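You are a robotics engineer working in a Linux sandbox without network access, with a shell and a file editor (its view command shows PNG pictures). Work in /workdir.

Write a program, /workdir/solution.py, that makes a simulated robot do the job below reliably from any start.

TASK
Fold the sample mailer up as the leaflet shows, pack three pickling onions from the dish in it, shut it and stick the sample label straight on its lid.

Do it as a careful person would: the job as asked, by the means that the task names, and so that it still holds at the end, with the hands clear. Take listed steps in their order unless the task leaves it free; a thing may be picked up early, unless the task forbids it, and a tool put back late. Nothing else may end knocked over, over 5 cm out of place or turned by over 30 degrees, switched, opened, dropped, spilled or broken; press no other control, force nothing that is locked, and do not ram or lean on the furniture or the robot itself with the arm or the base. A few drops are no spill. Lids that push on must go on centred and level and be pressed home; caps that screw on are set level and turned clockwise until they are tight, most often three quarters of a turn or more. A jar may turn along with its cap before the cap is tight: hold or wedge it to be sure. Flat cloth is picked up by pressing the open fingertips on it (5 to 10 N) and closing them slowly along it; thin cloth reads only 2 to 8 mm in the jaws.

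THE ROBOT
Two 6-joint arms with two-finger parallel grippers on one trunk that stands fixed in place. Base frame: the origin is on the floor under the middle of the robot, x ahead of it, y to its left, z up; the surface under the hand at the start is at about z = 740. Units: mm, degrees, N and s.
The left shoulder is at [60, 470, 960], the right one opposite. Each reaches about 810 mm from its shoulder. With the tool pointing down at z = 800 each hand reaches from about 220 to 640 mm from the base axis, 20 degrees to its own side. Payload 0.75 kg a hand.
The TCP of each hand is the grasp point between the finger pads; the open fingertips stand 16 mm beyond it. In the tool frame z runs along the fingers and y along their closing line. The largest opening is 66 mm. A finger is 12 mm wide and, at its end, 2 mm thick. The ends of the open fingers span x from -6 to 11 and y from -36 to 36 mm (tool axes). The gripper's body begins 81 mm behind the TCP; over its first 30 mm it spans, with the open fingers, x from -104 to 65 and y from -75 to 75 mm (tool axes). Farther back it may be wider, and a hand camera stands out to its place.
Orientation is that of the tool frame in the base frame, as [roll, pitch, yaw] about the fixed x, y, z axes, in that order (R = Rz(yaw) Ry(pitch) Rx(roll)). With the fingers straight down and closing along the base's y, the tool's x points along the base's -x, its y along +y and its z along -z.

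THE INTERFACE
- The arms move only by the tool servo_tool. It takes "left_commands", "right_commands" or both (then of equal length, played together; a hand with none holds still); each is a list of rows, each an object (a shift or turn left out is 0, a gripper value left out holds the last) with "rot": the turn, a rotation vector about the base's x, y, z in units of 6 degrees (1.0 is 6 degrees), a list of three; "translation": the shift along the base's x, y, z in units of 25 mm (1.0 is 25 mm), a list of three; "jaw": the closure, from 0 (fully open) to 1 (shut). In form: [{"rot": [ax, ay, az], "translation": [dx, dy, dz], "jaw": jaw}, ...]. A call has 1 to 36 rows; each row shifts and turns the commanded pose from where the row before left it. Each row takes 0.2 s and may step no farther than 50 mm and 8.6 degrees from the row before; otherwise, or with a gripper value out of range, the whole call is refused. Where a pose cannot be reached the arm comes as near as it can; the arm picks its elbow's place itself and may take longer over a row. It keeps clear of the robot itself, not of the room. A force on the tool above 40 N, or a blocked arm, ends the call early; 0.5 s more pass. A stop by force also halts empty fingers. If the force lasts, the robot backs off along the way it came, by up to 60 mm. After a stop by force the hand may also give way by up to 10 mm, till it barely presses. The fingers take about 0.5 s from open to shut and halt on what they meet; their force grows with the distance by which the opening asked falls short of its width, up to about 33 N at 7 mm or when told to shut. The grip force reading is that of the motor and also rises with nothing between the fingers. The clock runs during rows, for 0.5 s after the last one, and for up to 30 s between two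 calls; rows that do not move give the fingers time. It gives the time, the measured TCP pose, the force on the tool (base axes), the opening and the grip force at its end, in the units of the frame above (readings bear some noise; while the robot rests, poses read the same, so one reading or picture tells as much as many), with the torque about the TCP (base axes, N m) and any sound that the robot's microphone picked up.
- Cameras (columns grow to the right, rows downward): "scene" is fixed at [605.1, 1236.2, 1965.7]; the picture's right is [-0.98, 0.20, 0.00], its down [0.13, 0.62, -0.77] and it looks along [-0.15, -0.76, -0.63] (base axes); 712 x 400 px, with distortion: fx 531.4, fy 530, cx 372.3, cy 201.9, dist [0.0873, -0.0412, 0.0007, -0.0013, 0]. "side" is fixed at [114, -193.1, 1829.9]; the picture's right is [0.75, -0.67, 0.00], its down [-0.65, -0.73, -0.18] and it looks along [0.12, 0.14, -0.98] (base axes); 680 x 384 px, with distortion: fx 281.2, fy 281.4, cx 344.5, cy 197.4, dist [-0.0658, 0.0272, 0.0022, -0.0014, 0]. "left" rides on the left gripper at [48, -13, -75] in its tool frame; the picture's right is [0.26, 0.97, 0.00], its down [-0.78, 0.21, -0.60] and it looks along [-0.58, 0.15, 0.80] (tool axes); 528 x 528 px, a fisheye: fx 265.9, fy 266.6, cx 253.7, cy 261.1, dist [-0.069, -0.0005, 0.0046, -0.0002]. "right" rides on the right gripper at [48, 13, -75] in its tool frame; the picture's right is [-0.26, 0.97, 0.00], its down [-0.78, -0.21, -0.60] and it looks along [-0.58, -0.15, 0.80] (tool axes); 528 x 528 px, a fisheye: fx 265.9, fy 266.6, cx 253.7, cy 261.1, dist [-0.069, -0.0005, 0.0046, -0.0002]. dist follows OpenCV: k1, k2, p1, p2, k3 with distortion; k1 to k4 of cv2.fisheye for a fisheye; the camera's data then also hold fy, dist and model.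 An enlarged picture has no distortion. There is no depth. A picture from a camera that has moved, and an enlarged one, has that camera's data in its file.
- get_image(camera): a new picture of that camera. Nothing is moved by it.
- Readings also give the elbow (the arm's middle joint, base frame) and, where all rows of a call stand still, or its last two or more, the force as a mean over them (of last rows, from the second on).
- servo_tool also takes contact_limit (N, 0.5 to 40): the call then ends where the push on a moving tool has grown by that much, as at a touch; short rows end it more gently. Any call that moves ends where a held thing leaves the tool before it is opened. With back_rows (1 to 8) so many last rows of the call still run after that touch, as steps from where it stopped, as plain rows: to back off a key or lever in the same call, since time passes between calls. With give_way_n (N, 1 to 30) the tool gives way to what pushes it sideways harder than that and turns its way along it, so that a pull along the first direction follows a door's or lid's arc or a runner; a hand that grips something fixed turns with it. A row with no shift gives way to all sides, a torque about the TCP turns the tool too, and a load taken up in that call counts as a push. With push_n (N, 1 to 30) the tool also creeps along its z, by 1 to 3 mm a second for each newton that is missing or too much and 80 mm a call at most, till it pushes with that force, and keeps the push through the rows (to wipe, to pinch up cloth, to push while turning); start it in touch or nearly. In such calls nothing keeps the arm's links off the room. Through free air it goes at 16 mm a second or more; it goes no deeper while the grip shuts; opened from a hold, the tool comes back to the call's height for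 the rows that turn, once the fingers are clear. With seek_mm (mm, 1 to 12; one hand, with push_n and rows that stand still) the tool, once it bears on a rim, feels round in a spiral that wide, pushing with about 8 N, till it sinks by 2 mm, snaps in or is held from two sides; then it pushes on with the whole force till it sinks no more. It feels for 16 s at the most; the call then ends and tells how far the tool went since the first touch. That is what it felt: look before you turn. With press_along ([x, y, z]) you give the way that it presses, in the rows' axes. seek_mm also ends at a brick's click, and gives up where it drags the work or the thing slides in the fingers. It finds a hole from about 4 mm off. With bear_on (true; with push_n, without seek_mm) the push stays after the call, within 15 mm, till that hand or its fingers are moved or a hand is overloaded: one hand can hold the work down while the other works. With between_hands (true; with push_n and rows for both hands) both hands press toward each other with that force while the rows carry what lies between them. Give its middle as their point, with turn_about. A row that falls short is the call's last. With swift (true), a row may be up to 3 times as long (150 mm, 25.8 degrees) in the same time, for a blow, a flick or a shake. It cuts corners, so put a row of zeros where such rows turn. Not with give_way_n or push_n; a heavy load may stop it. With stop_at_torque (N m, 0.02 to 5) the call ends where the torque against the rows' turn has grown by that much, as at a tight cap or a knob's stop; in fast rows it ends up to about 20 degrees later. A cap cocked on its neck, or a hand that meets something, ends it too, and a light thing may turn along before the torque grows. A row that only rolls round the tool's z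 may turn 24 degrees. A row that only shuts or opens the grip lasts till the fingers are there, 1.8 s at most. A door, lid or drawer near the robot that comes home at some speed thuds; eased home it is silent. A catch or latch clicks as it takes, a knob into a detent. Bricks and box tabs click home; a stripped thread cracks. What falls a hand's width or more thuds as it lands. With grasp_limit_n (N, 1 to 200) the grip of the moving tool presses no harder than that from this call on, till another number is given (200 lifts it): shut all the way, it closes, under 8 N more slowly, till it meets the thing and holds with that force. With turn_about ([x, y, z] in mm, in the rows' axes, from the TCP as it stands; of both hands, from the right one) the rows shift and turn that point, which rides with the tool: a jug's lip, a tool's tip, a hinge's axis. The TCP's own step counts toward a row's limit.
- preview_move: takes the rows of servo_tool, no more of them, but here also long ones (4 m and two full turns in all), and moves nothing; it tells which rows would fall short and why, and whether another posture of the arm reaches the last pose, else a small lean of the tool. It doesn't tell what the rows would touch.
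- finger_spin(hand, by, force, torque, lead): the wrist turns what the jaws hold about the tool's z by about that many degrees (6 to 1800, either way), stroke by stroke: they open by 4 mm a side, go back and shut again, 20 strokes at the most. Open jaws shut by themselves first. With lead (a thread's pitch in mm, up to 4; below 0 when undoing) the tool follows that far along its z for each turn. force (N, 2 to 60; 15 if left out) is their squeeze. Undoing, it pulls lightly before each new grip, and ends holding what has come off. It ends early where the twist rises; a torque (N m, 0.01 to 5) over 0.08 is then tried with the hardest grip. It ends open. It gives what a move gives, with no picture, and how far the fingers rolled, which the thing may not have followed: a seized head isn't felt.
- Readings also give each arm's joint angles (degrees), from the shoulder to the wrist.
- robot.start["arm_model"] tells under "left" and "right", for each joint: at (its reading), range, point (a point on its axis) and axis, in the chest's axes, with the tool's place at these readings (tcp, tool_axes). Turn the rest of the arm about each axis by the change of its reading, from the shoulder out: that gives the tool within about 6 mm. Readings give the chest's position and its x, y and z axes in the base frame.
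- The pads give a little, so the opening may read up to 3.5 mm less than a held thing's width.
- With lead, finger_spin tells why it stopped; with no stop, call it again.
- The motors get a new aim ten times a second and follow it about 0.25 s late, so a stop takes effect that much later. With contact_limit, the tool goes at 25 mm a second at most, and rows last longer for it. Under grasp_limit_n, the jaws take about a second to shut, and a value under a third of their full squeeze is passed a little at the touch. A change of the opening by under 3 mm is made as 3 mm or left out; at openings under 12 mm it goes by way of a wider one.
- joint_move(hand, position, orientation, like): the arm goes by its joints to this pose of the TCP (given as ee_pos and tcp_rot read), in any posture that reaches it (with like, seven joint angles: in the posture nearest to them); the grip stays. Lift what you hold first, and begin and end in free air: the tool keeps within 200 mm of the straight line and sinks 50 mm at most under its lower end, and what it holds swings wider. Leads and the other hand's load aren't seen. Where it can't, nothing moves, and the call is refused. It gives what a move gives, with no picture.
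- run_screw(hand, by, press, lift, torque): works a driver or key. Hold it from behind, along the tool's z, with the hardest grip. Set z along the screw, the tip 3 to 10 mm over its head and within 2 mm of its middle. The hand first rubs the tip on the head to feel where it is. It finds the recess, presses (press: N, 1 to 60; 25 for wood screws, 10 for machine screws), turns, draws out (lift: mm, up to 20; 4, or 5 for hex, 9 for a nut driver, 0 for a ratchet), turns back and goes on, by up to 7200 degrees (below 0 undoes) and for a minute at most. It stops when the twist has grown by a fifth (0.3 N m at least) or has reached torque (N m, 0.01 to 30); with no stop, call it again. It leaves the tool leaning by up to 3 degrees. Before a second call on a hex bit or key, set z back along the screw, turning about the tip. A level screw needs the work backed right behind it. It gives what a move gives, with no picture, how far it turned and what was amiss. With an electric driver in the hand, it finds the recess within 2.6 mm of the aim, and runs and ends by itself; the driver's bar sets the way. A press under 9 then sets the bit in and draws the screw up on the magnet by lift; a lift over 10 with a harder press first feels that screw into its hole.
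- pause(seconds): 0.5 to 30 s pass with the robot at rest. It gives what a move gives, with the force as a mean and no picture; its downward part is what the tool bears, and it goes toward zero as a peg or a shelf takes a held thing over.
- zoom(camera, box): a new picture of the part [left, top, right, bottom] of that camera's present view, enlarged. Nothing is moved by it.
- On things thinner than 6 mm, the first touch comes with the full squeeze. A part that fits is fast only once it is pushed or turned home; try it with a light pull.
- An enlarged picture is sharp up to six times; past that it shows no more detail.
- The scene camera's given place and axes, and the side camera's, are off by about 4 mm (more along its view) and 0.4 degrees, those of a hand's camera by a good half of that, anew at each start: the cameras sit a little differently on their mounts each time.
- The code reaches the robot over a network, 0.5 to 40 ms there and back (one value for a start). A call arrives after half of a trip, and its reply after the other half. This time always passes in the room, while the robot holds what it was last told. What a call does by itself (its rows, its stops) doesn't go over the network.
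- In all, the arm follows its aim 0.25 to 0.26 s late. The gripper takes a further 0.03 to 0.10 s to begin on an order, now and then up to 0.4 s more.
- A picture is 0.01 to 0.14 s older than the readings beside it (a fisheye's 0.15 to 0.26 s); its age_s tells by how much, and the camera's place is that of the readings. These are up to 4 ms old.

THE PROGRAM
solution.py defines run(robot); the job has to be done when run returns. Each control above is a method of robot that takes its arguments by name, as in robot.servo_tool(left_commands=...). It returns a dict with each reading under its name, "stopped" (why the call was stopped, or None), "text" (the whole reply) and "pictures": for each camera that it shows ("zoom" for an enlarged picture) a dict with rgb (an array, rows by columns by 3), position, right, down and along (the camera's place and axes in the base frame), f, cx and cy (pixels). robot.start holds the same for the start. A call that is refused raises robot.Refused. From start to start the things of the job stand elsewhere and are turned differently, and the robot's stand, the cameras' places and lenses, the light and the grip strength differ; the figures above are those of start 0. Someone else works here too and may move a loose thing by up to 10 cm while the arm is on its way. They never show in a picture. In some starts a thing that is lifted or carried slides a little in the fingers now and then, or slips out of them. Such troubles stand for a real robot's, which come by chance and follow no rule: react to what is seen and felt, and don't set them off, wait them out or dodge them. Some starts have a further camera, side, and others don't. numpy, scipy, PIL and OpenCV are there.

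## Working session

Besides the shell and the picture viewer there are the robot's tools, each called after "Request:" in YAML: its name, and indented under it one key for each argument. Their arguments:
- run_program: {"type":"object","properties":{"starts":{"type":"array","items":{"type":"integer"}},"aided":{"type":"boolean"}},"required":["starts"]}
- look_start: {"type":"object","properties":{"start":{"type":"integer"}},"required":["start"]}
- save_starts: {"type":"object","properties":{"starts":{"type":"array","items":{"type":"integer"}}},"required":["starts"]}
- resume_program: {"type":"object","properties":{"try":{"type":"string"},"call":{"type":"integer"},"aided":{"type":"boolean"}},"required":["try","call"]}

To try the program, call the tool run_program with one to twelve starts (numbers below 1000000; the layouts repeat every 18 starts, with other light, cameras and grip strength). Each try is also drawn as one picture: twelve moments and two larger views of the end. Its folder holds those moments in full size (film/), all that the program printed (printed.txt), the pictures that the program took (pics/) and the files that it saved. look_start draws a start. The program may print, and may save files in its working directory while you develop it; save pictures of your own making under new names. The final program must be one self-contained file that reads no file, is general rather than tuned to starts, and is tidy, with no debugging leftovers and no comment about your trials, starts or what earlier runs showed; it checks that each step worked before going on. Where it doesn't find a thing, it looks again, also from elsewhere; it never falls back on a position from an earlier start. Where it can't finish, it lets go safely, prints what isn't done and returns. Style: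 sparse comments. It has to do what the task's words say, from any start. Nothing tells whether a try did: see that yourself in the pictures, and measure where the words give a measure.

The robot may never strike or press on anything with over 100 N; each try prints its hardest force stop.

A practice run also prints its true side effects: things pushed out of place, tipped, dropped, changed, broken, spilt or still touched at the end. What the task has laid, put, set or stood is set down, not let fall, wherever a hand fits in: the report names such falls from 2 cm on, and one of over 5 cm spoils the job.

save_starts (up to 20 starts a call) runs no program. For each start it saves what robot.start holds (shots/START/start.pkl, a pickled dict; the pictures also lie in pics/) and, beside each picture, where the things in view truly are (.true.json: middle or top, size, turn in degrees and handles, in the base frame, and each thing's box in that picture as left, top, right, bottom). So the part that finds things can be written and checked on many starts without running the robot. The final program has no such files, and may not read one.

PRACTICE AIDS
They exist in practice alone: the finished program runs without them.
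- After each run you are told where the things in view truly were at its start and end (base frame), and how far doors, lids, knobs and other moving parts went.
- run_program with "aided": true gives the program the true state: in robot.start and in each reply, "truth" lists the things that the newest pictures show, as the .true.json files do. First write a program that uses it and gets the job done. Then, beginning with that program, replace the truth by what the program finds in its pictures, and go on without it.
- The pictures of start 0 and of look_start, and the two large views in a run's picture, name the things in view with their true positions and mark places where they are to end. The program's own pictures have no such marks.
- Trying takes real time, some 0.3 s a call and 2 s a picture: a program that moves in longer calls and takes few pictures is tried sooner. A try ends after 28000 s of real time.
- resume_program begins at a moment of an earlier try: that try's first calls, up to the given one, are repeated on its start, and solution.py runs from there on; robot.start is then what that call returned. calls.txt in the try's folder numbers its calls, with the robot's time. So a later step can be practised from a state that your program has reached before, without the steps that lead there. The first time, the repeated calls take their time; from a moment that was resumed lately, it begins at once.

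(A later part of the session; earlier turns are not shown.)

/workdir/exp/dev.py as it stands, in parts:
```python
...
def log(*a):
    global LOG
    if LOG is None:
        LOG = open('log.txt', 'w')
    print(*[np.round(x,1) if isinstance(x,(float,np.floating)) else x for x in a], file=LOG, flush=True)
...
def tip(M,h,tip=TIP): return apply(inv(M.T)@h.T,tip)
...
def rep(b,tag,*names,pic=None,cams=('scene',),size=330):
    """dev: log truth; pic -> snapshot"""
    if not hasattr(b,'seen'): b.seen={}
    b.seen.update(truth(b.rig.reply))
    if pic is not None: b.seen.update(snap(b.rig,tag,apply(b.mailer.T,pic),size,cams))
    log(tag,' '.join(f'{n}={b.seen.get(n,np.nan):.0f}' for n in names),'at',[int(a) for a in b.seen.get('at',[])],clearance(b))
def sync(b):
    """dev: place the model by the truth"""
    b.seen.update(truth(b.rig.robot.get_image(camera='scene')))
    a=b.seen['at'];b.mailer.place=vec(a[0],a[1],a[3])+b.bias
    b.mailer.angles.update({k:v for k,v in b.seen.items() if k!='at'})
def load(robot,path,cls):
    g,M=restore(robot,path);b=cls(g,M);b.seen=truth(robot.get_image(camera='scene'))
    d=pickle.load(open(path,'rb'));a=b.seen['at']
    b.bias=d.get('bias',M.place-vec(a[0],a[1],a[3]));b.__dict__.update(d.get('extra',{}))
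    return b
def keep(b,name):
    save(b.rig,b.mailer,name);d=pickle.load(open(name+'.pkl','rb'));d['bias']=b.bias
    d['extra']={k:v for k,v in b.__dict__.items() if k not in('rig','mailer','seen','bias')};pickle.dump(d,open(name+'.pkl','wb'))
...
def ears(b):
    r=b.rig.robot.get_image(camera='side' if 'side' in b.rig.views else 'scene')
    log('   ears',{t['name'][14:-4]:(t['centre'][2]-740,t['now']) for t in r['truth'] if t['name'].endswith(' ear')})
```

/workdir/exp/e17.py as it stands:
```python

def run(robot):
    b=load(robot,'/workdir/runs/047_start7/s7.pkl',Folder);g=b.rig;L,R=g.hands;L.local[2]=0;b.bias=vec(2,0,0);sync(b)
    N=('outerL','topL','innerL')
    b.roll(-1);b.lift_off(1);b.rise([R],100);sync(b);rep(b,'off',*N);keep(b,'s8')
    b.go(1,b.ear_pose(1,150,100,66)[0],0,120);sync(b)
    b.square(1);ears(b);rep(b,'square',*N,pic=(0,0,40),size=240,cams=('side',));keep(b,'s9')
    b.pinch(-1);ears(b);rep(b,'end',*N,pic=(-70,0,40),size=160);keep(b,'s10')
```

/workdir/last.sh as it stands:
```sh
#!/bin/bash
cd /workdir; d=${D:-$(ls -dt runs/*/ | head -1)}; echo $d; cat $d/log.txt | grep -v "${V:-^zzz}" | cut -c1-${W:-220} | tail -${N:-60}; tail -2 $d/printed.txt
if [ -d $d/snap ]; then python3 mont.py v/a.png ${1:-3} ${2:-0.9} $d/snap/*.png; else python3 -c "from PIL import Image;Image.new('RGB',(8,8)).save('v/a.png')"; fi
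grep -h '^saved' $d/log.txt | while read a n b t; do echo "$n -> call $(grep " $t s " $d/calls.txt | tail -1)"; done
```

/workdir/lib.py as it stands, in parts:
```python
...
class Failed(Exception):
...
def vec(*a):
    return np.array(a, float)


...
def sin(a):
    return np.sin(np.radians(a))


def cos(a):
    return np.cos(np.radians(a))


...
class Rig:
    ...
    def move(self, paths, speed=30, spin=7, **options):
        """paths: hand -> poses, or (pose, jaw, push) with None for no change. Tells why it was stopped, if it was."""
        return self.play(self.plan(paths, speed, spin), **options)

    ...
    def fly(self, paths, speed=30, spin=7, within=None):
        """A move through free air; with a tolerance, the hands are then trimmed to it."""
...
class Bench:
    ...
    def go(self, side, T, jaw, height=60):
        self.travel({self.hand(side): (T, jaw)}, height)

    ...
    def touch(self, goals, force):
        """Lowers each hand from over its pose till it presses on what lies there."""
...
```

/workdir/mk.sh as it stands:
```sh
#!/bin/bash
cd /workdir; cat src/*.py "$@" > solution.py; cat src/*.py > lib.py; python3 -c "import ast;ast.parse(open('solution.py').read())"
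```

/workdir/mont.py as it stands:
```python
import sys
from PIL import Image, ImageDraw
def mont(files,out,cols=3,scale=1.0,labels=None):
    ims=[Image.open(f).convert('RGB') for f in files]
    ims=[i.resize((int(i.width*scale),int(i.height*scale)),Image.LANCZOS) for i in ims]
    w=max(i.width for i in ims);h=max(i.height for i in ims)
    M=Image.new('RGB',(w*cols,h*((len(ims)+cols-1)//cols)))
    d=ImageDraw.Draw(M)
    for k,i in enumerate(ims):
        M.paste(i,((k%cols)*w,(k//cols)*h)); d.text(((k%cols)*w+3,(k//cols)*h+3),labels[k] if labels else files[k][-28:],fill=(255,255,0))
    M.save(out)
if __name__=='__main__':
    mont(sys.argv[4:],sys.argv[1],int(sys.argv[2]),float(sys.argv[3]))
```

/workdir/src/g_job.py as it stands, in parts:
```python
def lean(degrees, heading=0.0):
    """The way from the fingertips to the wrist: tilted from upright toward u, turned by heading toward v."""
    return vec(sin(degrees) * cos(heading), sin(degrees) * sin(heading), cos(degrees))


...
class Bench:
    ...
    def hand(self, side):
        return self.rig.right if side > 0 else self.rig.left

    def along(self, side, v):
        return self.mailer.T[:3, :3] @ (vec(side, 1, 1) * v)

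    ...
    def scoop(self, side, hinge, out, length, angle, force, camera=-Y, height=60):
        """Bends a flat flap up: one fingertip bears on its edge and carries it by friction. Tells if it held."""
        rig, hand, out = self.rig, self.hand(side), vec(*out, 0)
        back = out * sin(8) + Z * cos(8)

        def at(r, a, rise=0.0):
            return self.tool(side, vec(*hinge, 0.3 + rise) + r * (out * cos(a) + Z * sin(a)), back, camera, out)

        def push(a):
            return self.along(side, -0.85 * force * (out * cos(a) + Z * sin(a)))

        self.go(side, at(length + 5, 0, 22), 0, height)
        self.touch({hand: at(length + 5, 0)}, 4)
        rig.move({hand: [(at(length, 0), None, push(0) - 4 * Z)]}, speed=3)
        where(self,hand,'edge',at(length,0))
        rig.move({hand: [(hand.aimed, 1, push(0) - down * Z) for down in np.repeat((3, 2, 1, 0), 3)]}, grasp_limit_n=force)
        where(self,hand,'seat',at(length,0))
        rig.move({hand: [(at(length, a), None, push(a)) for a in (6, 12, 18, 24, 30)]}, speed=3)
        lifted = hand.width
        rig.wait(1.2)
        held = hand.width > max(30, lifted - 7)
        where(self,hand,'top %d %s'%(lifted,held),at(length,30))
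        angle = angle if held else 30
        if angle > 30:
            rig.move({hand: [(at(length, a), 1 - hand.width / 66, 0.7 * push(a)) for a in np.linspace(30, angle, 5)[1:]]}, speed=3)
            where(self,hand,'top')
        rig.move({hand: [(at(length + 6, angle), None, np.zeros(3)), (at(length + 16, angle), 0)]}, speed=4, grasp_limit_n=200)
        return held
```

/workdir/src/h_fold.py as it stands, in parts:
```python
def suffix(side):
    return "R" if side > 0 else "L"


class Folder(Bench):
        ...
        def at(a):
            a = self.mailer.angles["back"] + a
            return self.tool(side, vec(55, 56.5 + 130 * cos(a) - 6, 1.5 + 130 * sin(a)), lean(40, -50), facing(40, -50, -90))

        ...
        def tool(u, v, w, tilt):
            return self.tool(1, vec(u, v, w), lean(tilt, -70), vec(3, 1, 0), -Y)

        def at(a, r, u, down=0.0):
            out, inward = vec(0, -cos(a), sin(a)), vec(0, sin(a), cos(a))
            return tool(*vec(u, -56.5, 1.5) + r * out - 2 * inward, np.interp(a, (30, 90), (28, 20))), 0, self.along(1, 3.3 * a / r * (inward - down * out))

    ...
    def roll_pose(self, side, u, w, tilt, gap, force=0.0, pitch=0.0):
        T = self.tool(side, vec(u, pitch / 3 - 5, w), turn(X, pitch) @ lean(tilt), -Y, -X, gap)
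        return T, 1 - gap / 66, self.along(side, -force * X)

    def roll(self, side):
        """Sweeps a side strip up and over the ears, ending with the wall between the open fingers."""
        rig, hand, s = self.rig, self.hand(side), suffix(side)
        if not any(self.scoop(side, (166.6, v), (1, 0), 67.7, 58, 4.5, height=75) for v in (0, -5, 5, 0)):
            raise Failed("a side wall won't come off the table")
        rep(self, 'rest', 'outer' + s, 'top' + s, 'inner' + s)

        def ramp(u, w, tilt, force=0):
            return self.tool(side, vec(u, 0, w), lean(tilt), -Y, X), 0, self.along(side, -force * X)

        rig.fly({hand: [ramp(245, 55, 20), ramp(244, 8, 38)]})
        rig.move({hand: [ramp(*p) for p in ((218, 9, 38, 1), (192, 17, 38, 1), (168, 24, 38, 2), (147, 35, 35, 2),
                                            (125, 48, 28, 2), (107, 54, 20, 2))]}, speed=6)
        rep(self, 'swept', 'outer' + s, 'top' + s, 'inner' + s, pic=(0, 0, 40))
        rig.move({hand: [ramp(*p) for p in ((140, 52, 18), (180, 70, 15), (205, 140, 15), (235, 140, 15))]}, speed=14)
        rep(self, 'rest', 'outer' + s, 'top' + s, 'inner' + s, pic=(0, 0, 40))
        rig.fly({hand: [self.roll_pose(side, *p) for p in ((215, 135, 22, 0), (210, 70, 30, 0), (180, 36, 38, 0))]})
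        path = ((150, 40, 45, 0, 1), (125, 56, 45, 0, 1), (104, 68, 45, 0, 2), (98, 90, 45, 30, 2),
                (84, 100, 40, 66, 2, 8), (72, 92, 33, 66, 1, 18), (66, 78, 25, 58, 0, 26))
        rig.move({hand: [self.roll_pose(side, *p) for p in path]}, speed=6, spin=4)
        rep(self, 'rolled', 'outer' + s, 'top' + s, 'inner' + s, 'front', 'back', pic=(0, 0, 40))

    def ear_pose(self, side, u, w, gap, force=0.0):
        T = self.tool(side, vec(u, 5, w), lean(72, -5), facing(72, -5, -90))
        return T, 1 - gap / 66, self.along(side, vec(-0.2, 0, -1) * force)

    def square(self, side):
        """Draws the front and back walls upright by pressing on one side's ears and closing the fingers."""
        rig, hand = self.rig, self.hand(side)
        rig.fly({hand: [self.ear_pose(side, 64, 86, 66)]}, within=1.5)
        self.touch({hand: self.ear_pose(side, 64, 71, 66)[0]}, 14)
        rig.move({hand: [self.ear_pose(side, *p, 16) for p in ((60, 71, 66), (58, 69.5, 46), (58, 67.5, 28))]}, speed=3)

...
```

```bash
cd /workdir
python3 - <<'E'
s=open('/workdir/src/g_job.py').read()
s=s.replace("rig.move({hand: [(at(length, a), 1 - hand.width / 66, 0.7 * push(a)) for a in np.linspace(30, angle, 5)[1:]]}, speed=3)","rig.move({hand: [(at(length, a), None, push(a)) for a in np.linspace(30, angle, 5)[1:]]}, speed=3)")
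s=s.replace("rig.move({hand: [(at(length + 6, angle), None, np.zeros(3)), (at(length + 16, angle), 0)]}, speed=4, grasp_limit_n=200)","rig.move({hand: [(at(length + 6, angle), 0, np.zeros(3)), at(length + 16, angle)]}, speed=4, grasp_limit_n=200)")
open('/workdir/src/g_job.py','w').write(s)
s=open('/workdir/src/h_fold.py').read()
i=s.index("        if not any(self.scoop");j=s.index("        rep(self, 'swept'")
s=s[:i]+'''        for v in (0, -5, 5, 0):
            self.scoop(side, (166.6, v), (1, 0), 67.7, 66, 4.5, height=75)
            sync(self)
            rep(self, 'rest', 'outer' + s, 'top' + s, 'inner' + s)
            if self.mailer.angles["inner" + s] + self.mailer.angles["top" + s] > 22:
                break
        else:
            raise Failed("a side wall won't come off the table")

        def ramp(u, w, tilt, force=0):
            return self.tool(side, vec(u, 0, w), lean(tilt), -Y, X), 0, self.along(side, -force * X)

        rig.fly({hand: [ramp(240, 55, 15), ramp(236, 14, 25)]})
        rig.move({hand: [ramp(*p) for p in ((218, 16, 28, 1), (192, 24, 34, 1), (168, 30, 36, 2), (147, 38, 35, 2),
                                            (125, 48, 28, 2), (107, 54, 20, 2))]}, speed=6)
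'''+s[j:]
open('/workdir/src/h_fold.py','w').write(s)
E
./mk.sh exp/dev.py exp/e17.py
```

```text
(no output)
```

Request:
resume_program:
  try: "047_start7"
  call: 254
  aided: true

```text
start 7: the program ran to its end; ended at 456 s after 57 calls; force stops 0; side effects: ship box left front ear is still touched; ship box right front ear is still touched; ship box right back ear is still touched; picture: runs/065_start7/film.png
truly, at the start (base frame, mm): sample mailer middle [338.0, -23.0, 741.0], turned -60.0 degrees; pickling onion middle [272.0, 278.0, 764.0], turned -90.0 degrees; sample mailer inside top [341.0, -21.0, 743.0], turned -60.0 degrees; pickling onion middle [348.0, 272.0, 765.0], turned -90.0 degrees; pickling onion middle [424.0, 277.0, 763.0], turned -90.0 degrees; sample label middle [338.0, -425.0, 815.0], turned -69.0 degrees; sample mailer front wall middle [261.0, -67.0, 741.0], turned to 0.0 degrees (shut 90.0, open 0.0); sample mailer right outer wall middle [403.0, -136.0, 741.0], turned to -0.0 degrees (shut 90.0, open 0.0); sample mailer right front ear middle [322.0, -170.0, 741.0], turned to -0.0 degrees (shut 90.0, open 0.0); dish middle [348.0, 277.0, 749.0], turned -90.0 degrees; sample mailer right wall top middle [421.0, -167.0, 741.0], turned to 0.0 degrees (shut 90.0, open 0.0); sample mailer left back ear middle [353.0, 125.0, 741.0], turned to 0.0 degrees (shut 90.0, open 0.0); sample mailer left lid wing middle [435.0, 162.0, 741.0], turned to 0.0 degrees (shut 90.0, open 0.0); sample mailer back wall middle [415.0, 22.0, 741.0], turned to -0.0 degrees (shut 90.0, open 0.0); sample mailer right back ear middle [473.0, -83.0, 741.0], turned to 0.0 degrees (shut 90.0, open 0.0); sample mailer right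 inner wall middle [439.0, -198.0, 741.0], turned to 0.0 degrees (shut 90.0, open 0.0)
truly, at the end (base frame, mm): sample mailer middle [410.0, -34.0, 741.0], turned -84.0 degrees; pickling onion middle [272.0, 278.0, 764.0], turned -90.0 degrees; sample mailer inside top [414.0, -33.0, 743.0], turned -84.0 degrees; pickling onion middle [348.0, 272.0, 765.0], turned -90.0 degrees; pickling onion middle [424.0, 277.0, 763.0], turned -90.0 degrees; sample label middle [338.0, -425.0, 815.0], turned -69.0 degrees; sample mailer left front ear middle [368.0, 58.0, 773.0], turned to 89.5 degrees (shut 90.0, open 0.0); sample mailer left back ear middle [434.0, 75.0, 774.0], turned to 65.7 degrees (shut 90.0, open 0.0); sample mailer left outer wall middle [396.0, 97.0, 742.0], turned to 0.1 degrees (shut 90.0, open 0.0); sample mailer right back ear middle [456.0, -131.0, 774.0], turned to 73.9 degrees (shut 90.0, open 0.0); sample mailer right front ear middle [387.0, -145.0, 773.0], turned to 57.2 degrees (shut 90.0, open 0.0); sample mailer left wall top middle [392.0, 132.0, 742.0], turned to 3.1 degrees (shut 90.0, open 0.0); sample mailer right lid wing middle [483.0, -137.0, 862.0], turned to 10.5 degrees (shut 90.0, open 0.0); sample mailer right outer wall middle [425.0, -164.0, 742.0], turned to 0.7 degrees (shut 90.0, open 0.0); sample mailer left inner wall middle [390.0, 150.0, 771.0], turned to 60.3 degrees (shut 90.0, open 0.0); sample mailer back wall middle [469.0, -27.0, 774.0], turned to 85.8 degrees (shut 90.0, open 0.0)
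truly, parts that move: sample mailer front wall turns from 90 (shut) to 0 (open) degrees: 0 at the start, 0 to 70.9 on the way, 70.9 at the end; sample mailer right outer wall turns from 90 (shut) to 0 (open) degrees: -0 at the start, -0 to 1.4 on the way, 0.7 at the end; sample mailer right front ear turns from 90 (shut) to 0 (open) degrees: -0 at the start, -0 to 65.9 on the way, 57.2 at the end; sample mailer right wall top turns from 90 (shut) to 0 (open) degrees: 0 at the start, 0 to 0.4 on the way, 0.3 at the end; sample mailer left back ear turns from 90 (shut) to 0 (open) degrees: 0 at the start, 0 to 65.8 on the way, 65.7 at the end; sample mailer left lid wing turns from 90 (shut) to 0 (open) degrees: 0 at the start, -0.4 to 0 on the way, -0.4 at the end; sample mailer back wall turns from 90 (shut) to 0 (open) degrees: -0 at the start, -0 to 86 on the way, 85.8 at the end; sample mailer right back ear turns from 90 (shut) to 0 (open) degrees: 0 at the start, 0 to 73.9 on the way, 73.9 at the end
```

```bash
cd /workdir && W=150 ./last.sh 3 0.6
```

```text
runs/065_start7/
   touch left [ 6.1  3.1  0.2 -0.2 -0.2] xy [-0.8 -2.8] [-1.9  2.7 12. ]
    edge err [-2.2 -0.6 -0.2] w 65.9 g 0.5 [412, -28, 741, -82, 0] 
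    seat err [ 0.3 -2.1  0.1] w 58.1 g 3.6 [412, -29, 741, -82, 0] 
    top 49 True err [-4.8 -0.2 -1.3] w 49.6 g 2.9 [413, -30, 741, -82, 0] innerL=14 topL=14
    top err [-0.1 -0.6  0.2] w 24.1 g 0.4 [413, -30, 741, -82, 0] innerL=75 topL=10
rest outerL=0 topL=4 innerL=35 at [413, -30, 741, -82, 0] 
swept outerL=0 topL=4 innerL=35 at [413, -30, 741, -82, 0] 
rest outerL=0 topL=4 innerL=60 at [413, -30, 741, -82, 0] 
rolled outerL=0 topL=3 innerL=61 front=71 back=70 at [414, -31, 741, -83, 0] 
off outerL=0 topL=3 innerL=60 at [412, -32, 741, -83, 0] 
saved s8 t 432.7
   touch right [ 7.   0.5 -1.4 -1.3 -1.4] xy [1.5 0.5] [-4.3 -3.4  8.7]
   ears {'left front': (33.0, 76.5), 'right back': (34.0, 72.5), 'left back': (34.0, 65.7), 'right front': (33.0, 55.9)}
square outerL=0 topL=3 innerL=60 at [410, -34, 741, -84, 0] 
saved s9 t 447.4
pinch outerL=0 topL=3 innerL=60 at [410, -34, 741, -84, 0] 
48.1 0.0 False
pinch outerL=0 topL=3 innerL=60 at [410, -34, 741, -84, 0] 
37.7 0.2 False
pinch outerL=0 topL=3 innerL=60 at [410, -34, 741, -84, 0] r:rail-wingR 10
25.5 0.1 False
pinch outerL=0 topL=3 innerL=60 at [410, -34, 741, -84, 0] r:rail-wingR 10
18.1 0.2 False
pinch outerL=0 topL=3 innerL=60 at [410, -34, 741, -84, 0] r:rail-wingR 10
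11.5 0.6 False
pinch outerL=0 topL=3 innerL=60 at [410, -34, 741, -84, 0] r:rail-wingR 9
3.3 0.1 False
   ears {'left front': (33.0, 89.5), 'left back': (34.0, 65.7), 'right back': (34.0, 73.9), 'right front': (33.0, 57.2)}
end outerL=0 topL=3 innerL=60 at [410, -34, 741, -84, 0] r:rail-wingR 9
saved s10 t 456.3
s8 -> call 287 432.7 s servo_tool
s9 -> call 302 447.4 s get_image
s10 -> call 311 456.3 s zoom
```

View /workdir/v/a.png

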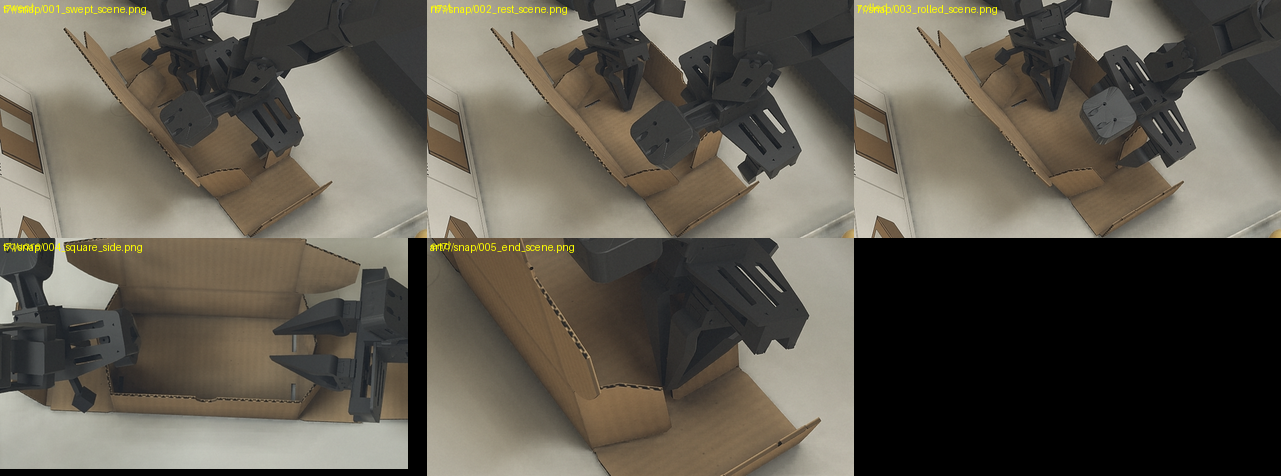

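```bash
cd /workdir
python3 - <<'E'
s=open('/workdir/src/h_fold.py').read()
i=s.index("        def ramp(");j=s.index("        rep(self, 'rolled'")
s=s[:i]+'''        def arc(a, r):
            return 98.3 + r * cos(a), 1.5 + r * sin(a)

        def ramp(u, w, tilt, force=0):
            return self.tool(side, vec(u, 0, w), lean(tilt), -Y, X), 0, self.along(side, -force * X)

        rig.fly({hand: [ramp(238, 55, 12), ramp(232, 14, 16)]})
        rig.move({hand: [ramp(207, 14, 28, 1)] + [ramp(*arc(a, 104), 28, 1) for a in range(15, 91, 15)]}, speed=7)
        rep(self, 'swept', 'outer' + s, 'top' + s, 'inner' + s, pic=(-60, 0, 40))
        rig.move({hand: [ramp(*p) for p in ((*arc(70, 106), 25), (170, 95, 20), (200, 140, 15), (235, 140, 15))]}, speed=14)
        rep(self, 'rest', 'outer' + s, 'top' + s, 'inner' + s, pic=(-60, 0, 40))
        rig.fly({hand: [self.roll_pose(side, *p) for p in ((205, 130, 25, 0), (195, 62, 42, 0))]})
        path = ((*arc(45, 94), 45, 0, 1), (*arc(62, 93), 45, 0, 1), (*arc(80, 95), 45, 20, 1),
                (*arc(98, 98), 40, 58, 1, 8), (72, 92, 33, 62, 1, 18), (66, 78, 25, 58, 0, 26))
        rig.move({hand: [self.roll_pose(side, *p) for p in path]}, speed=6, spin=4)
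'''+s[j:]
open('/workdir/src/h_fold.py','w').write(s)
E
./mk.sh exp/dev.py exp/e17.py
```

```text
(no output)
```

Request:
resume_program:
  try: "047_start7"
  call: 254
  aided: true

```text
start 7: the program ran to its end; ended at 458 s after 55 calls; force stops 0; side effects: ship box left side is still touched; ship box left inner is still touched; ship box right front ear is still touched; ship box right back ear is still touched; picture: runs/066_start7/film.png
truly, at the start (base frame, mm): sample mailer middle [338.0, -23.0, 741.0], turned -60.0 degrees; pickling onion middle [272.0, 278.0, 764.0], turned -90.0 degrees; sample mailer inside top [341.0, -21.0, 743.0], turned -60.0 degrees; pickling onion middle [348.0, 272.0, 765.0], turned -90.0 degrees; pickling onion middle [424.0, 277.0, 763.0], turned -90.0 degrees; sample label middle [338.0, -425.0, 815.0], turned -69.0 degrees; sample mailer front wall middle [261.0, -67.0, 741.0], turned to 0.0 degrees (shut 90.0, open 0.0); sample mailer right outer wall middle [403.0, -136.0, 741.0], turned to -0.0 degrees (shut 90.0, open 0.0); sample mailer right front ear middle [322.0, -170.0, 741.0], turned to -0.0 degrees (shut 90.0, open 0.0); dish middle [348.0, 277.0, 749.0], turned -90.0 degrees; sample mailer right wall top middle [421.0, -167.0, 741.0], turned to 0.0 degrees (shut 90.0, open 0.0); sample mailer left back ear middle [353.0, 125.0, 741.0], turned to 0.0 degrees (shut 90.0, open 0.0); sample mailer left lid wing middle [435.0, 162.0, 741.0], turned to 0.0 degrees (shut 90.0, open 0.0); sample mailer back wall middle [415.0, 22.0, 741.0], turned to -0.0 degrees (shut 90.0, open 0.0); sample mailer right back ear middle [473.0, -83.0, 741.0], turned to 0.0 degrees (shut 90.0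, open 0.0); sample mailer right inner wall middle [439.0, -198.0, 741.0], turned to 0.0 degrees (shut 90.0, open 0.0)
truly, at the end (base frame, mm): sample mailer middle [413.0, -29.0, 741.0], turned -83.0 degrees; pickling onion middle [272.0, 278.0, 764.0], turned -90.0 degrees; sample mailer inside top [416.0, -28.0, 743.0], turned -83.0 degrees; pickling onion middle [348.0, 272.0, 765.0], turned -90.0 degrees; pickling onion middle [424.0, 277.0, 763.0], turned -90.0 degrees; sample label middle [338.0, -425.0, 815.0], turned -69.0 degrees; sample mailer left inner wall middle [402.0, 59.0, 779.0], turned to 126.2 degrees (shut 90.0, open 0.0); sample mailer left outer wall middle [400.0, 69.0, 774.0], turned to 90.4 degrees (shut 90.0, open 0.0); sample mailer left front ear middle [368.0, 61.0, 774.0], turned to 90.1 degrees (shut 90.0, open 0.0); sample mailer left wall top middle [401.0, 66.0, 809.0], turned to 45.7 degrees (shut 90.0, open 0.0); sample mailer left back ear middle [436.0, 70.0, 775.0], turned to 89.9 degrees (shut 90.0, open 0.0); sample mailer right back ear middle [462.0, -128.0, 775.0], turned to 67.5 degrees (shut 90.0, open 0.0); sample mailer right front ear middle [389.0, -141.0, 774.0], turned to 55.8 degrees (shut 90.0, open 0.0); sample mailer right outer wall middle [429.0, -159.0, 742.0], turned to 0.3 degrees (shut 90.0, open 0.0); sample mailer right lid wing middle [493.0, -130.0, 861.0], turned to 10.5 degrees (shut 90.0, open 0.0); sample mailer front wall middle [355.0, -36.0, 774.0], turned to 87.0 degrees (shut 90.0, open 0.0)
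truly, parts that move: sample mailer front wall turns from 90 (shut) to 0 (open) degrees: 0 at the start, 0 to 87 on the way, 87 at the end; sample mailer right outer wall turns from 90 (shut) to 0 (open) degrees: -0 at the start, -0 to 0.3 on the way, 0.3 at the end; sample mailer right front ear turns from 90 (shut) to 0 (open) degrees: -0 at the start, -0 to 65.9 on the way, 55.8 at the end; sample mailer right wall top turns from 90 (shut) to 0 (open) degrees: 0 at the start, 0 to 0.4 on the way, 0.3 at the end; sample mailer left back ear turns from 90 (shut) to 0 (open) degrees: 0 at the start, 0 to 116.8 on the way, 89.9 at the end; sample mailer left lid wing turns from 90 (shut) to 0 (open) degrees: 0 at the start, -0.4 to 0 on the way, -0.4 at the end; sample mailer back wall turns from 90 (shut) to 0 (open) degrees: -0 at the start, -0 to 70.3 on the way, 66.6 at the end; sample mailer right back ear turns from 90 (shut) to 0 (open) degrees: 0 at the start, 0 to 70.7 on the way, 67.5 at the end
```

```bash
cd /workdir && W=150 ./last.sh 3 0.6
```

```text
runs/066_start7/
   touch left [5.7 2.8 0.1 0.1] xy [-0.4 -2.3] [-2.8  3.6  7.3]
    edge err [-2.1 -0.2 -0.5] w 65.9 g 0.5 [412, -28, 741, -82, 0] 
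    seat err [-0.2 -2.  -0.6] w 57.0 g 4.1 [413, -29, 741, -82, 0] 
    top 51 True err [-4.2 -1.  -1.6] w 51.1 g 3.6 [413, -30, 741, -82, 0] innerL=14 topL=14
    top err [-1.2 -1.4 -0.3] w 24.1 g 1.2 [413, -30, 741, -82, 0] innerL=71 topL=13
rest outerL=0 topL=6 innerL=32 at [413, -30, 741, -82, 0] 
swept outerL=57 topL=15 innerL=59 at [413, -30, 741, -82, 0] 
rest outerL=57 topL=7 innerL=33 at [413, -30, 741, -82, 0] 
rolled outerL=72 topL=19 innerL=85 front=71 back=67 at [413, -30, 741, -82, 0] 
off outerL=71 topL=18 innerL=87 at [413, -31, 741, -83, 0] 
saved s8 t 429.2
   touch right [ 5.4  2.5  0.5 -1.8 -1.6] xy [ 1.8 -0.8] [-6.9 -4.   7.6]
   ears {'left front': (34.0, 87.0), 'right back': (36.0, 70.4), 'left back': (36.0, 84.8), 'right front': (34.0, 56.3)}
square outerL=70 topL=17 innerL=88 at [413, -32, 741, -83, 0] 
saved s9 t 444.9
pinch outerL=81 topL=16 innerL=98 at [413, -32, 741, -83, 0] 
48.5 0.4 False
pinch outerL=91 topL=5 innerL=109 at [413, -32, 741, -83, 0] 
45.5 18.2 False
pinch outerL=92 topL=8 innerL=107 at [413, -32, 741, -83, 0] 
45.1 18.8 False
pinch outerL=91 topL=8 innerL=109 at [413, -32, 741, -83, 0] 
44.4 16.5 False
pinch outerL=91 topL=7 innerL=110 at [413, -32, 741, -83, 0] 
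43.7 17.0 False
pinch outerL=90 topL=45 innerL=126 at [413, -29, 741, -83, 0] 
14.4 15.0 False
   ears {'left front': (34.0, 90.1), 'left back': (35.0, 89.9), 'right back': (35.0, 67.5), 'right front': (34.0, 55.8)}
end outerL=90 topL=46 innerL=126 at [413, -29, 741, -83, 0] 
saved s10 t 457.6
s8 -> call 285 429.2 s get_image
s9 -> call 300 444.9 s get_image
s10 -> call 308 457.6 s get_image
```

View /workdir/v/a.png

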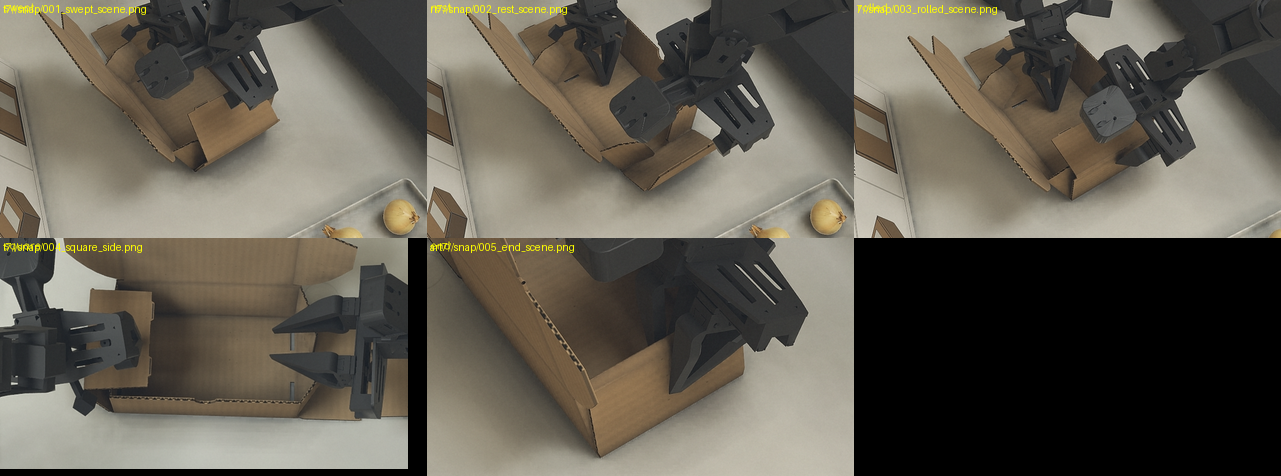

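```bash
cd /workdir
python3 - <<'E'
s=open('/workdir/src/h_fold.py').read()
i=s.index("        rig.fly({hand: [self.ear_pose")
s=s[:i]+'''        for gap in (22, 32):
            rig.fly({hand: [self.ear_pose(side, 64, 86, 66)]}, within=1.5)
            self.touch({hand: self.ear_pose(side, 64, 71, 66)[0]}, 14)
            rig.move({hand: [self.ear_pose(side, *p, 16) for p in ((60, 71, 66), (58, 69, 46), (58, 67.5, gap))]}, speed=3)
            ears(self)
            if gap < 30:
                rig.move({hand: [self.ear_pose(side, 60, 82, gap)]}, speed=5)

    def pinch(self, side):
        rig, hand, s = self.rig, self.hand(side), suffix(side)
        for p in ((57, 79, 30, 50), (58, 66, 20, 45), (66, 44, 8, 35), (76, 32, 4, 24), (86, 28, 0, 13), (91, 28, 0, 4)):
            rig.move({hand: [self.roll_pose(side, *p, 0, 26)] * 2}, speed=4, spin=4, grasp_limit_n=20)
            rep(self, 'pinch', 'outer' + s, 'top' + s, 'inner' + s, 'backear' + s)
            log(hand.width, rig.reply.get(hand.name + '_grasp_force'), 'click' in rig.reply.get('text', ''))
        for w in (24, 18):
            rig.move({hand: [(self.roll_pose(side, 91, w, 0, 4, 0, 26)[0], None, -12 * Z)] * 2}, speed=3)
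            rep(self, 'down', 'outer' + s, 'top' + s, 'inner' + s, 'backear' + s)
            log(hand.width, rig.reply.get(hand.name + '_grasp_force'), 'click' in rig.reply.get('text', ''))
'''
open('/workdir/src/h_fold.py','w').write(s)
E
cat > exp/e17.py <<'E'

def run(robot):
    b=load(robot,'/workdir/runs/066_start7/s8.pkl',Folder);g=b.rig;L,R=g.hands;sync(b)
    N=('outerL','topL','innerL')
    b.go(1,b.ear_pose(1,150,100,66)[0],0,120);sync(b)
    b.square(1);rep(b,'square',*N,pic=(0,0,40),size=240,cams=('side',));keep(b,'s9')
    b.pinch(-1);ears(b);rep(b,'end',*N,pic=(-70,0,40),size=160);keep(b,'s10')
    g.move({L:[b.roll_pose(-1,60,34,0,62,0,26)]*3},speed=5,grasp_limit_n=200);rep(b,'open',*N,pic=(-70,0,40),size=160)
E
./mk.sh exp/dev.py exp/e17.py
```

```text
(no output)
```

Request:
resume_program:
  try: "066_start7"
  call: 285
  aided: true

```text
start 7: the program ran to its end; ended at 471 s after 44 calls; force stops 0; side effects: ship box left inner is still touched; ship box right front ear is still touched; ship box right back ear is still touched; picture: runs/067_start7/film.png
truly, at the start (base frame, mm): sample mailer middle [338.0, -23.0, 741.0], turned -60.0 degrees; pickling onion middle [272.0, 278.0, 764.0], turned -90.0 degrees; sample mailer inside top [341.0, -21.0, 743.0], turned -60.0 degrees; pickling onion middle [348.0, 272.0, 765.0], turned -90.0 degrees; pickling onion middle [424.0, 277.0, 763.0], turned -90.0 degrees; sample label middle [338.0, -425.0, 815.0], turned -69.0 degrees; sample mailer front wall middle [261.0, -67.0, 741.0], turned to 0.0 degrees (shut 90.0, open 0.0); sample mailer right outer wall middle [403.0, -136.0, 741.0], turned to -0.0 degrees (shut 90.0, open 0.0); sample mailer right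 front ear middle [322.0, -170.0, 741.0], turned to -0.0 degrees (shut 90.0, open 0.0); dish middle [348.0, 277.0, 749.0], turned -90.0 degrees; sample mailer right wall top middle [421.0, -167.0, 741.0], turned to 0.0 degrees (shut 90.0, open 0.0); sample mailer left back ear middle [353.0, 125.0, 741.0], turned to 0.0 degrees (shut 90.0, open 0.0); sample mailer left lid wing middle [435.0, 162.0, 741.0], turned to 0.0 degrees (shut 90.0, open 0.0); sample mailer back wall middle [415.0, 22.0, 741.0], turned to -0.0 degrees (shut 90.0, open 0.0); sample mailer right back ear middle [473.0, -83.0, 741.0], turned to 0.0 degrees (shut 90.0, open 0.0); sample mailer right inner wall middle [439.0, -198.0, 741.0], turned to 0.0 degrees (shut 90.0, open 0.0)
truly, at the end (base frame, mm): sample mailer middle [412.0, -31.0, 742.0], turned -82.0 degrees; pickling onion middle [272.0, 278.0, 764.0], turned -90.0 degrees; sample mailer inside top [416.0, -30.0, 743.0], turned -82.0 degrees; pickling onion middle [348.0, 272.0, 765.0], turned -90.0 degrees; pickling onion middle [424.0, 277.0, 763.0], turned -90.0 degrees; sample label middle [338.0, -425.0, 815.0], turned -69.0 degrees; sample mailer left inner wall middle [401.0, 45.0, 789.0], turned to 104.3 degrees (shut 90.0, open 0.0); sample mailer left outer wall middle [398.0, 69.0, 775.0], turned to 86.5 degrees (shut 90.0, open 0.0); sample mailer left wall top middle [398.0, 69.0, 810.0], turned to 35.8 degrees (shut 90.0, open 0.0); sample mailer left front ear middle [368.0, 59.0, 773.0], turned to 89.3 degrees (shut 90.0, open 0.0); sample mailer left back ear middle [429.0, 68.0, 773.0], turned to 89.4 degrees (shut 90.0, open 0.0); sample mailer right back ear middle [456.0, -124.0, 772.0], turned to 80.3 degrees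 (shut 90.0, open 0.0); sample mailer right front ear middle [394.0, -136.0, 772.0], turned to 73.8 degrees (shut 90.0, open 0.0); sample mailer right lid wing middle [476.0, -134.0, 861.0], turned to 10.6 degrees (shut 90.0, open 0.0); sample mailer right outer wall middle [430.0, -160.0, 742.0], turned to 1.0 degrees (shut 90.0, open 0.0); sample mailer left lid wing middle [451.0, 87.0, 862.0], turned to -2.2 degrees (shut 90.0, open 0.0)
truly, parts that move: sample mailer front wall turns from 90 (shut) to 0 (open) degrees: 0 at the start, 0 to 91.4 on the way, 91.4 at the end; sample mailer right outer wall turns from 90 (shut) to 0 (open) degrees: -0 at the start, -0 to 1 on the way, 1 at the end; sample mailer right front ear turns from 90 (shut) to 0 (open) degrees: -0 at the start, -0 to 73.8 on the way, 73.8 at the end; sample mailer right wall top turns from 90 (shut) to 0 (open) degrees: 0 at the start, 0 to 0.4 on the way, 0.3 at the end; sample mailer left back ear turns from 90 (shut) to 0 (open) degrees: 0 at the start, 0 to 90.2 on the way, 89.4 at the end; sample mailer left lid wing turns from 90 (shut) to 0 (open) degrees: 0 at the start, -3.3 to 0 on the way, -2.2 at the end; sample mailer back wall turns from 90 (shut) to 0 (open) degrees: -0 at the start, -0 to 70.3 on the way, 66.6 at the end; sample mailer right back ear turns from 90 (shut) to 0 (open) degrees: 0 at the start, 0 to 80.6 on the way, 80.3 at the end
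```

```bash
cd /workdir && W=150 ./last.sh 3 0.6
```

```text
runs/067_start7/
   touch right [ 5.8  2.4  0.3 -1.5 -1.4] xy [ 1.7 -0.2] [-7.3 -2.8  7.3]
   ears {'left front': (32.0, 88.5), 'right back': (35.0, 70.1), 'left back': (35.0, 85.9), 'right front': (32.0, 55.4)}
   touch right [ 5.3  2.   1.1 -0.7 -0.8] xy [-0.6  0.9] [-3.4 -2.   5.8]
   ears {'left front': (32.0, 88.9), 'right back': (32.0, 75.4), 'right front': (32.0, 64.7), 'left back': (32.0, 88.8)}
square outerL=70 topL=17 innerL=89 at [413, -32, 741, -83, 0] 
saved s9 t 458.1
pinch outerL=88 topL=10 innerL=78 backearL=90 at [413, -32, 741, -83, 0] 
50.3 0.9 False
pinch outerL=90 topL=14 innerL=88 backearL=90 at [414, -32, 741, -83, 0] 
45.5 0.2 False
pinch outerL=90 topL=17 innerL=118 backearL=90 at [414, -32, 741, -83, 0] 
34.0 1.3 False
pinch outerL=90 topL=17 innerL=137 backearL=90 at [414, -32, 741, -83, 0] 
22.9 2.1 False
pinch outerL=90 topL=26 innerL=135 backearL=90 at [414, -32, 741, -83, 0] 
18.5 17.0 False
pinch outerL=90 topL=32 innerL=133 backearL=90 at [414, -32, 741, -83, 0] 
16.6 17.1 False
down outerL=90 topL=54 innerL=124 backearL=90 at [414, -32, 741, -83, 0] 
9.2 18.0 False
down outerL=90 topL=58 innerL=121 backearL=90 at [414, -32, 741, -83, 0] 
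8.5 17.6 False
   ears {'left front': (32.0, 89.9), 'left back': (32.0, 89.9), 'right back': (32.0, 80.6), 'right front': (32.0, 71.1)}
end outerL=90 topL=58 innerL=121 at [414, -32, 741, -83, 0] 
saved s10 t 469.1
open outerL=86 topL=36 innerL=104 at [412, -31, 742, -82, 0] 
s9 -> call 315 458.1 s servo_tool
s10 -> call 327 469.1 s zoom
```

View /workdir/v/a.png

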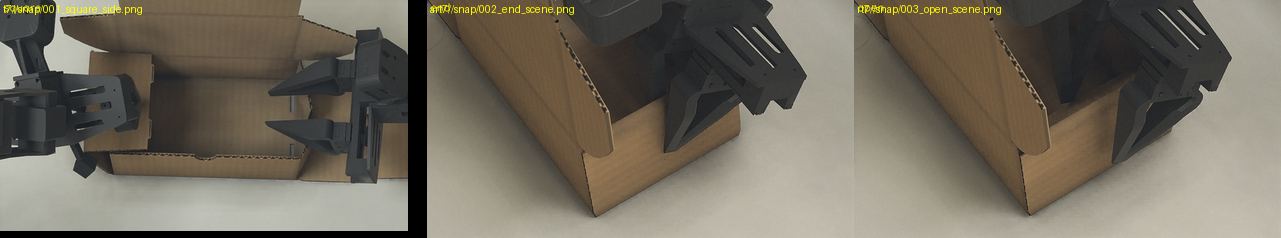

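```bash
cd /workdir
cat > exp/e18.py <<'E'

def run(robot):
    b=load(robot,'/workdir/runs/067_start7/s10.pkl',Folder);g=b.rig;L,R=g.hands
    N=('outerL','topL','innerL')
    def at(w,f,gap=0): return (b.roll_pose(-1,91,w,0,4,0,26)[0],1-gap/66,-f*Z)
    def say(tag):
        rep(b,tag,*N);log('    ',L.width,g.reply.get('left_grasp_force'),'w',tip(b.mailer,L)[2],L.force,[l for l in g.reply['text'].split('\n') if 'sound' in l or 'click' in l])
    for n in (10,5,15):
        g.move({L:[at(26,0,16)]*3},speed=4,grasp_limit_n=n);say('up')
        g.move({L:[at(30,0,16)]*2+[at(30,0)]*5},speed=4,grasp_limit_n=n);say(f'pinch {n}')
        for w,f in ((28,14),(22,22),(16,24)):
            g.move({L:[at(w,f)]*2},speed=3);say(f'down {f}')
    g.move({L:[b.roll_pose(-1,60,34,0,62,0,26)]*3},speed=5,grasp_limit_n=200);rep(b,'open',*N)
E
./mk.sh exp/dev.py exp/e18.py
```

```text
(no output)
```

Request:
resume_program:
  try: "067_start7"
  call: 327
  aided: true

```text
start 7: the program ran to its end; ended at 498 s after 18 calls; force stops 1, the hardest at 51 N; side effects: ship box left inner is still touched; ship box right front ear is still touched; picture: runs/068_start7/film.png
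truly, at the start (base frame, mm): sample mailer middle [338.0, -23.0, 741.0], turned -60.0 degrees; pickling onion middle [272.0, 278.0, 764.0], turned -90.0 degrees; sample mailer inside top [341.0, -21.0, 743.0], turned -60.0 degrees; pickling onion middle [348.0, 272.0, 765.0], turned -90.0 degrees; pickling onion middle [424.0, 277.0, 763.0], turned -90.0 degrees; sample label middle [338.0, -425.0, 815.0], turned -69.0 degrees; sample mailer front wall middle [261.0, -67.0, 741.0], turned to 0.0 degrees (shut 90.0, open 0.0); sample mailer right outer wall middle [403.0, -136.0, 741.0], turned to -0.0 degrees (shut 90.0, open 0.0); sample mailer right front ear middle [322.0, -170.0, 741.0], turned to -0.0 degrees (shut 90.0, open 0.0); dish middle [348.0, 277.0, 749.0], turned -90.0 degrees; sample mailer right wall top middle [421.0, -167.0, 741.0], turned to 0.0 degrees (shut 90.0, open 0.0); sample mailer left back ear middle [353.0, 125.0, 741.0], turned to 0.0 degrees (shut 90.0, open 0.0); sample mailer left lid wing middle [435.0, 162.0, 741.0], turned to 0.0 degrees (shut 90.0, open 0.0); sample mailer back wall middle [415.0, 22.0, 741.0], turned to -0.0 degrees (shut 90.0, open 0.0); sample mailer right back ear middle [473.0, -83.0, 741.0], turned to 0.0 degrees (shut 90.0, open 0.0); sample mailer right inner wall middle [439.0, -198.0, 741.0], turned to 0.0 degrees (shut 90.0, open 0.0)
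truly, at the end (base frame, mm): sample mailer middle [409.0, -27.0, 741.0], turned -82.0 degrees; pickling onion middle [272.0, 278.0, 764.0], turned -90.0 degrees; sample mailer inside top [413.0, -26.0, 743.0], turned -82.0 degrees; pickling onion middle [348.0, 272.0, 765.0], turned -90.0 degrees; pickling onion middle [424.0, 277.0, 763.0], turned -90.0 degrees; sample label middle [338.0, -425.0, 815.0], turned -69.0 degrees; sample mailer left outer wall middle [395.0, 70.0, 774.0], turned to 90.4 degrees (shut 90.0, open 0.0); sample mailer left inner wall middle [396.0, 62.0, 778.0], turned to 121.0 degrees (shut 90.0, open 0.0); sample mailer left front ear middle [365.0, 62.0, 772.0], turned to 90.0 degrees (shut 90.0, open 0.0); sample mailer left back ear middle [426.0, 71.0, 772.0], turned to 90.0 degrees (shut 90.0, open 0.0); sample mailer left wall top middle [395.0, 67.0, 808.0], turned to 55.5 degrees (shut 90.0, open 0.0); sample mailer right front ear middle [393.0, -133.0, 772.0], turned to 73.5 degrees (shut 90.0, open 0.0); sample mailer right back ear middle [456.0, -123.0, 772.0], turned to 73.6 degrees (shut 90.0, open 0.0); sample mailer right lid wing middle [475.0, -129.0, 862.0], turned to 10.6 degrees (shut 90.0, open 0.0); sample mailer right outer wall middle [429.0, -157.0, 742.0], turned to 0.2 degrees (shut 90.0, open 0.0); sample mailer front wall middle [354.0, -35.0, 774.0], turned to 91.2 degrees (shut 90.0, open 0.0)
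truly, parts that move: sample mailer front wall turns from 90 (shut) to 0 (open) degrees: 0 at the start, 0 to 91.4 on the way, 91.2 at the end; sample mailer right outer wall turns from 90 (shut) to 0 (open) degrees: -0 at the start, -0 to 1.3 on the way, 0.2 at the end; sample mailer right front ear turns from 90 (shut) to 0 (open) degrees: -0 at the start, -0 to 74.4 on the way, 73.5 at the end; sample mailer right wall top turns from 90 (shut) to 0 (open) degrees: 0 at the start, 0 to 0.3 on the way, 0.3 at the end; sample mailer left back ear turns from 90 (shut) to 0 (open) degrees: 0 at the start, 0 to 90.2 on the way, 90 at the end; sample mailer left lid wing turns from 90 (shut) to 0 (open) degrees: 0 at the start, -3.3 to 0 on the way, -1.9 at the end; sample mailer back wall turns from 90 (shut) to 0 (open) degrees: -0 at the start, -0 to 66.6 on the way, 66.6 at the end; sample mailer right back ear turns from 90 (shut) to 0 (open) degrees: 0 at the start, 0 to 81.4 on the way, 73.6 at the end
```

```bash
cd /workdir && W=130 ./last.sh 3 0.6 | sed 's/ at \[.*//' | paste -sd' ' | sed 's/ \(up\|pinch\|down\|open\)/\n\1/g; s/  */ /g'
```

```text
runs/068_start7/
up outerL=90 topL=49 innerL=123 15.5 0.7 w 27.2 [ 2.7 -3.1 -5.2] []
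pinch 10 outerL=90 topL=55 innerL=123 9.2 13.1 w 29.8 [ 3.9 -7.5 -6.4] []
down 14 outerL=90 topL=59 innerL=120 8.9 12.2 w 23.8 [-0.8 3.3 18.2] []
down 22 outerL=90 topL=60 innerL=120 8.9 12.8 w 10.4 [ 5.1 -6.4 19.8] []
down 24 outerL=90 topL=60 innerL=119 8.9 12.0 w 5.4 [-0.8 3.7 25.8] []
up outerL=90 topL=54 innerL=118 15.9 0.5 w 23.8 [ 1. -2.3 -7.5] []
pinch 5 outerL=90 topL=54 innerL=122 11.8 3.1 w 27.3 [ 2.9 -6.3 -7.3] []
down 14 outerL=90 topL=60 innerL=120 8.9 5.1 w 16.7 [ 3.7 -3.1 10.3] []
down 22 outerL=90 topL=60 innerL=119 9.2 5.6 w 5.6 [ 5. -6.8 16.8] []
down 24 outerL=90 topL=60 innerL=119 9.2 5.1 w 5.4 [ 0.4 0.6 24.6] []
up outerL=90 topL=54 innerL=120 14.1 2.6 w 25.4 [ 2.3 -4.2 -6.5] []
pinch 15 outerL=90 topL=58 innerL=122 8.1 17.7 w 30.0 [ 4.7 -5.8 -5.5] []
down 14 outerL=90 topL=60 innerL=120 8.1 17.7 w 27.8 [-1.4 4.1 24.6] []
down 22 outerL=90 topL=61 innerL=119 8.9 19.2 w 21.3 [-1.7 6.1 29.8] []
down 24 outerL=90 topL=61 innerL=118 8.9 19.3 w 12.9 [ 1.9 0.8 30.6] [] STOP stopped in row 2 (left hand): the force on the tool passed its limit at 51 N (the readings are from after the stop); the comm
open outerL=90 topL=56 innerL=121
```

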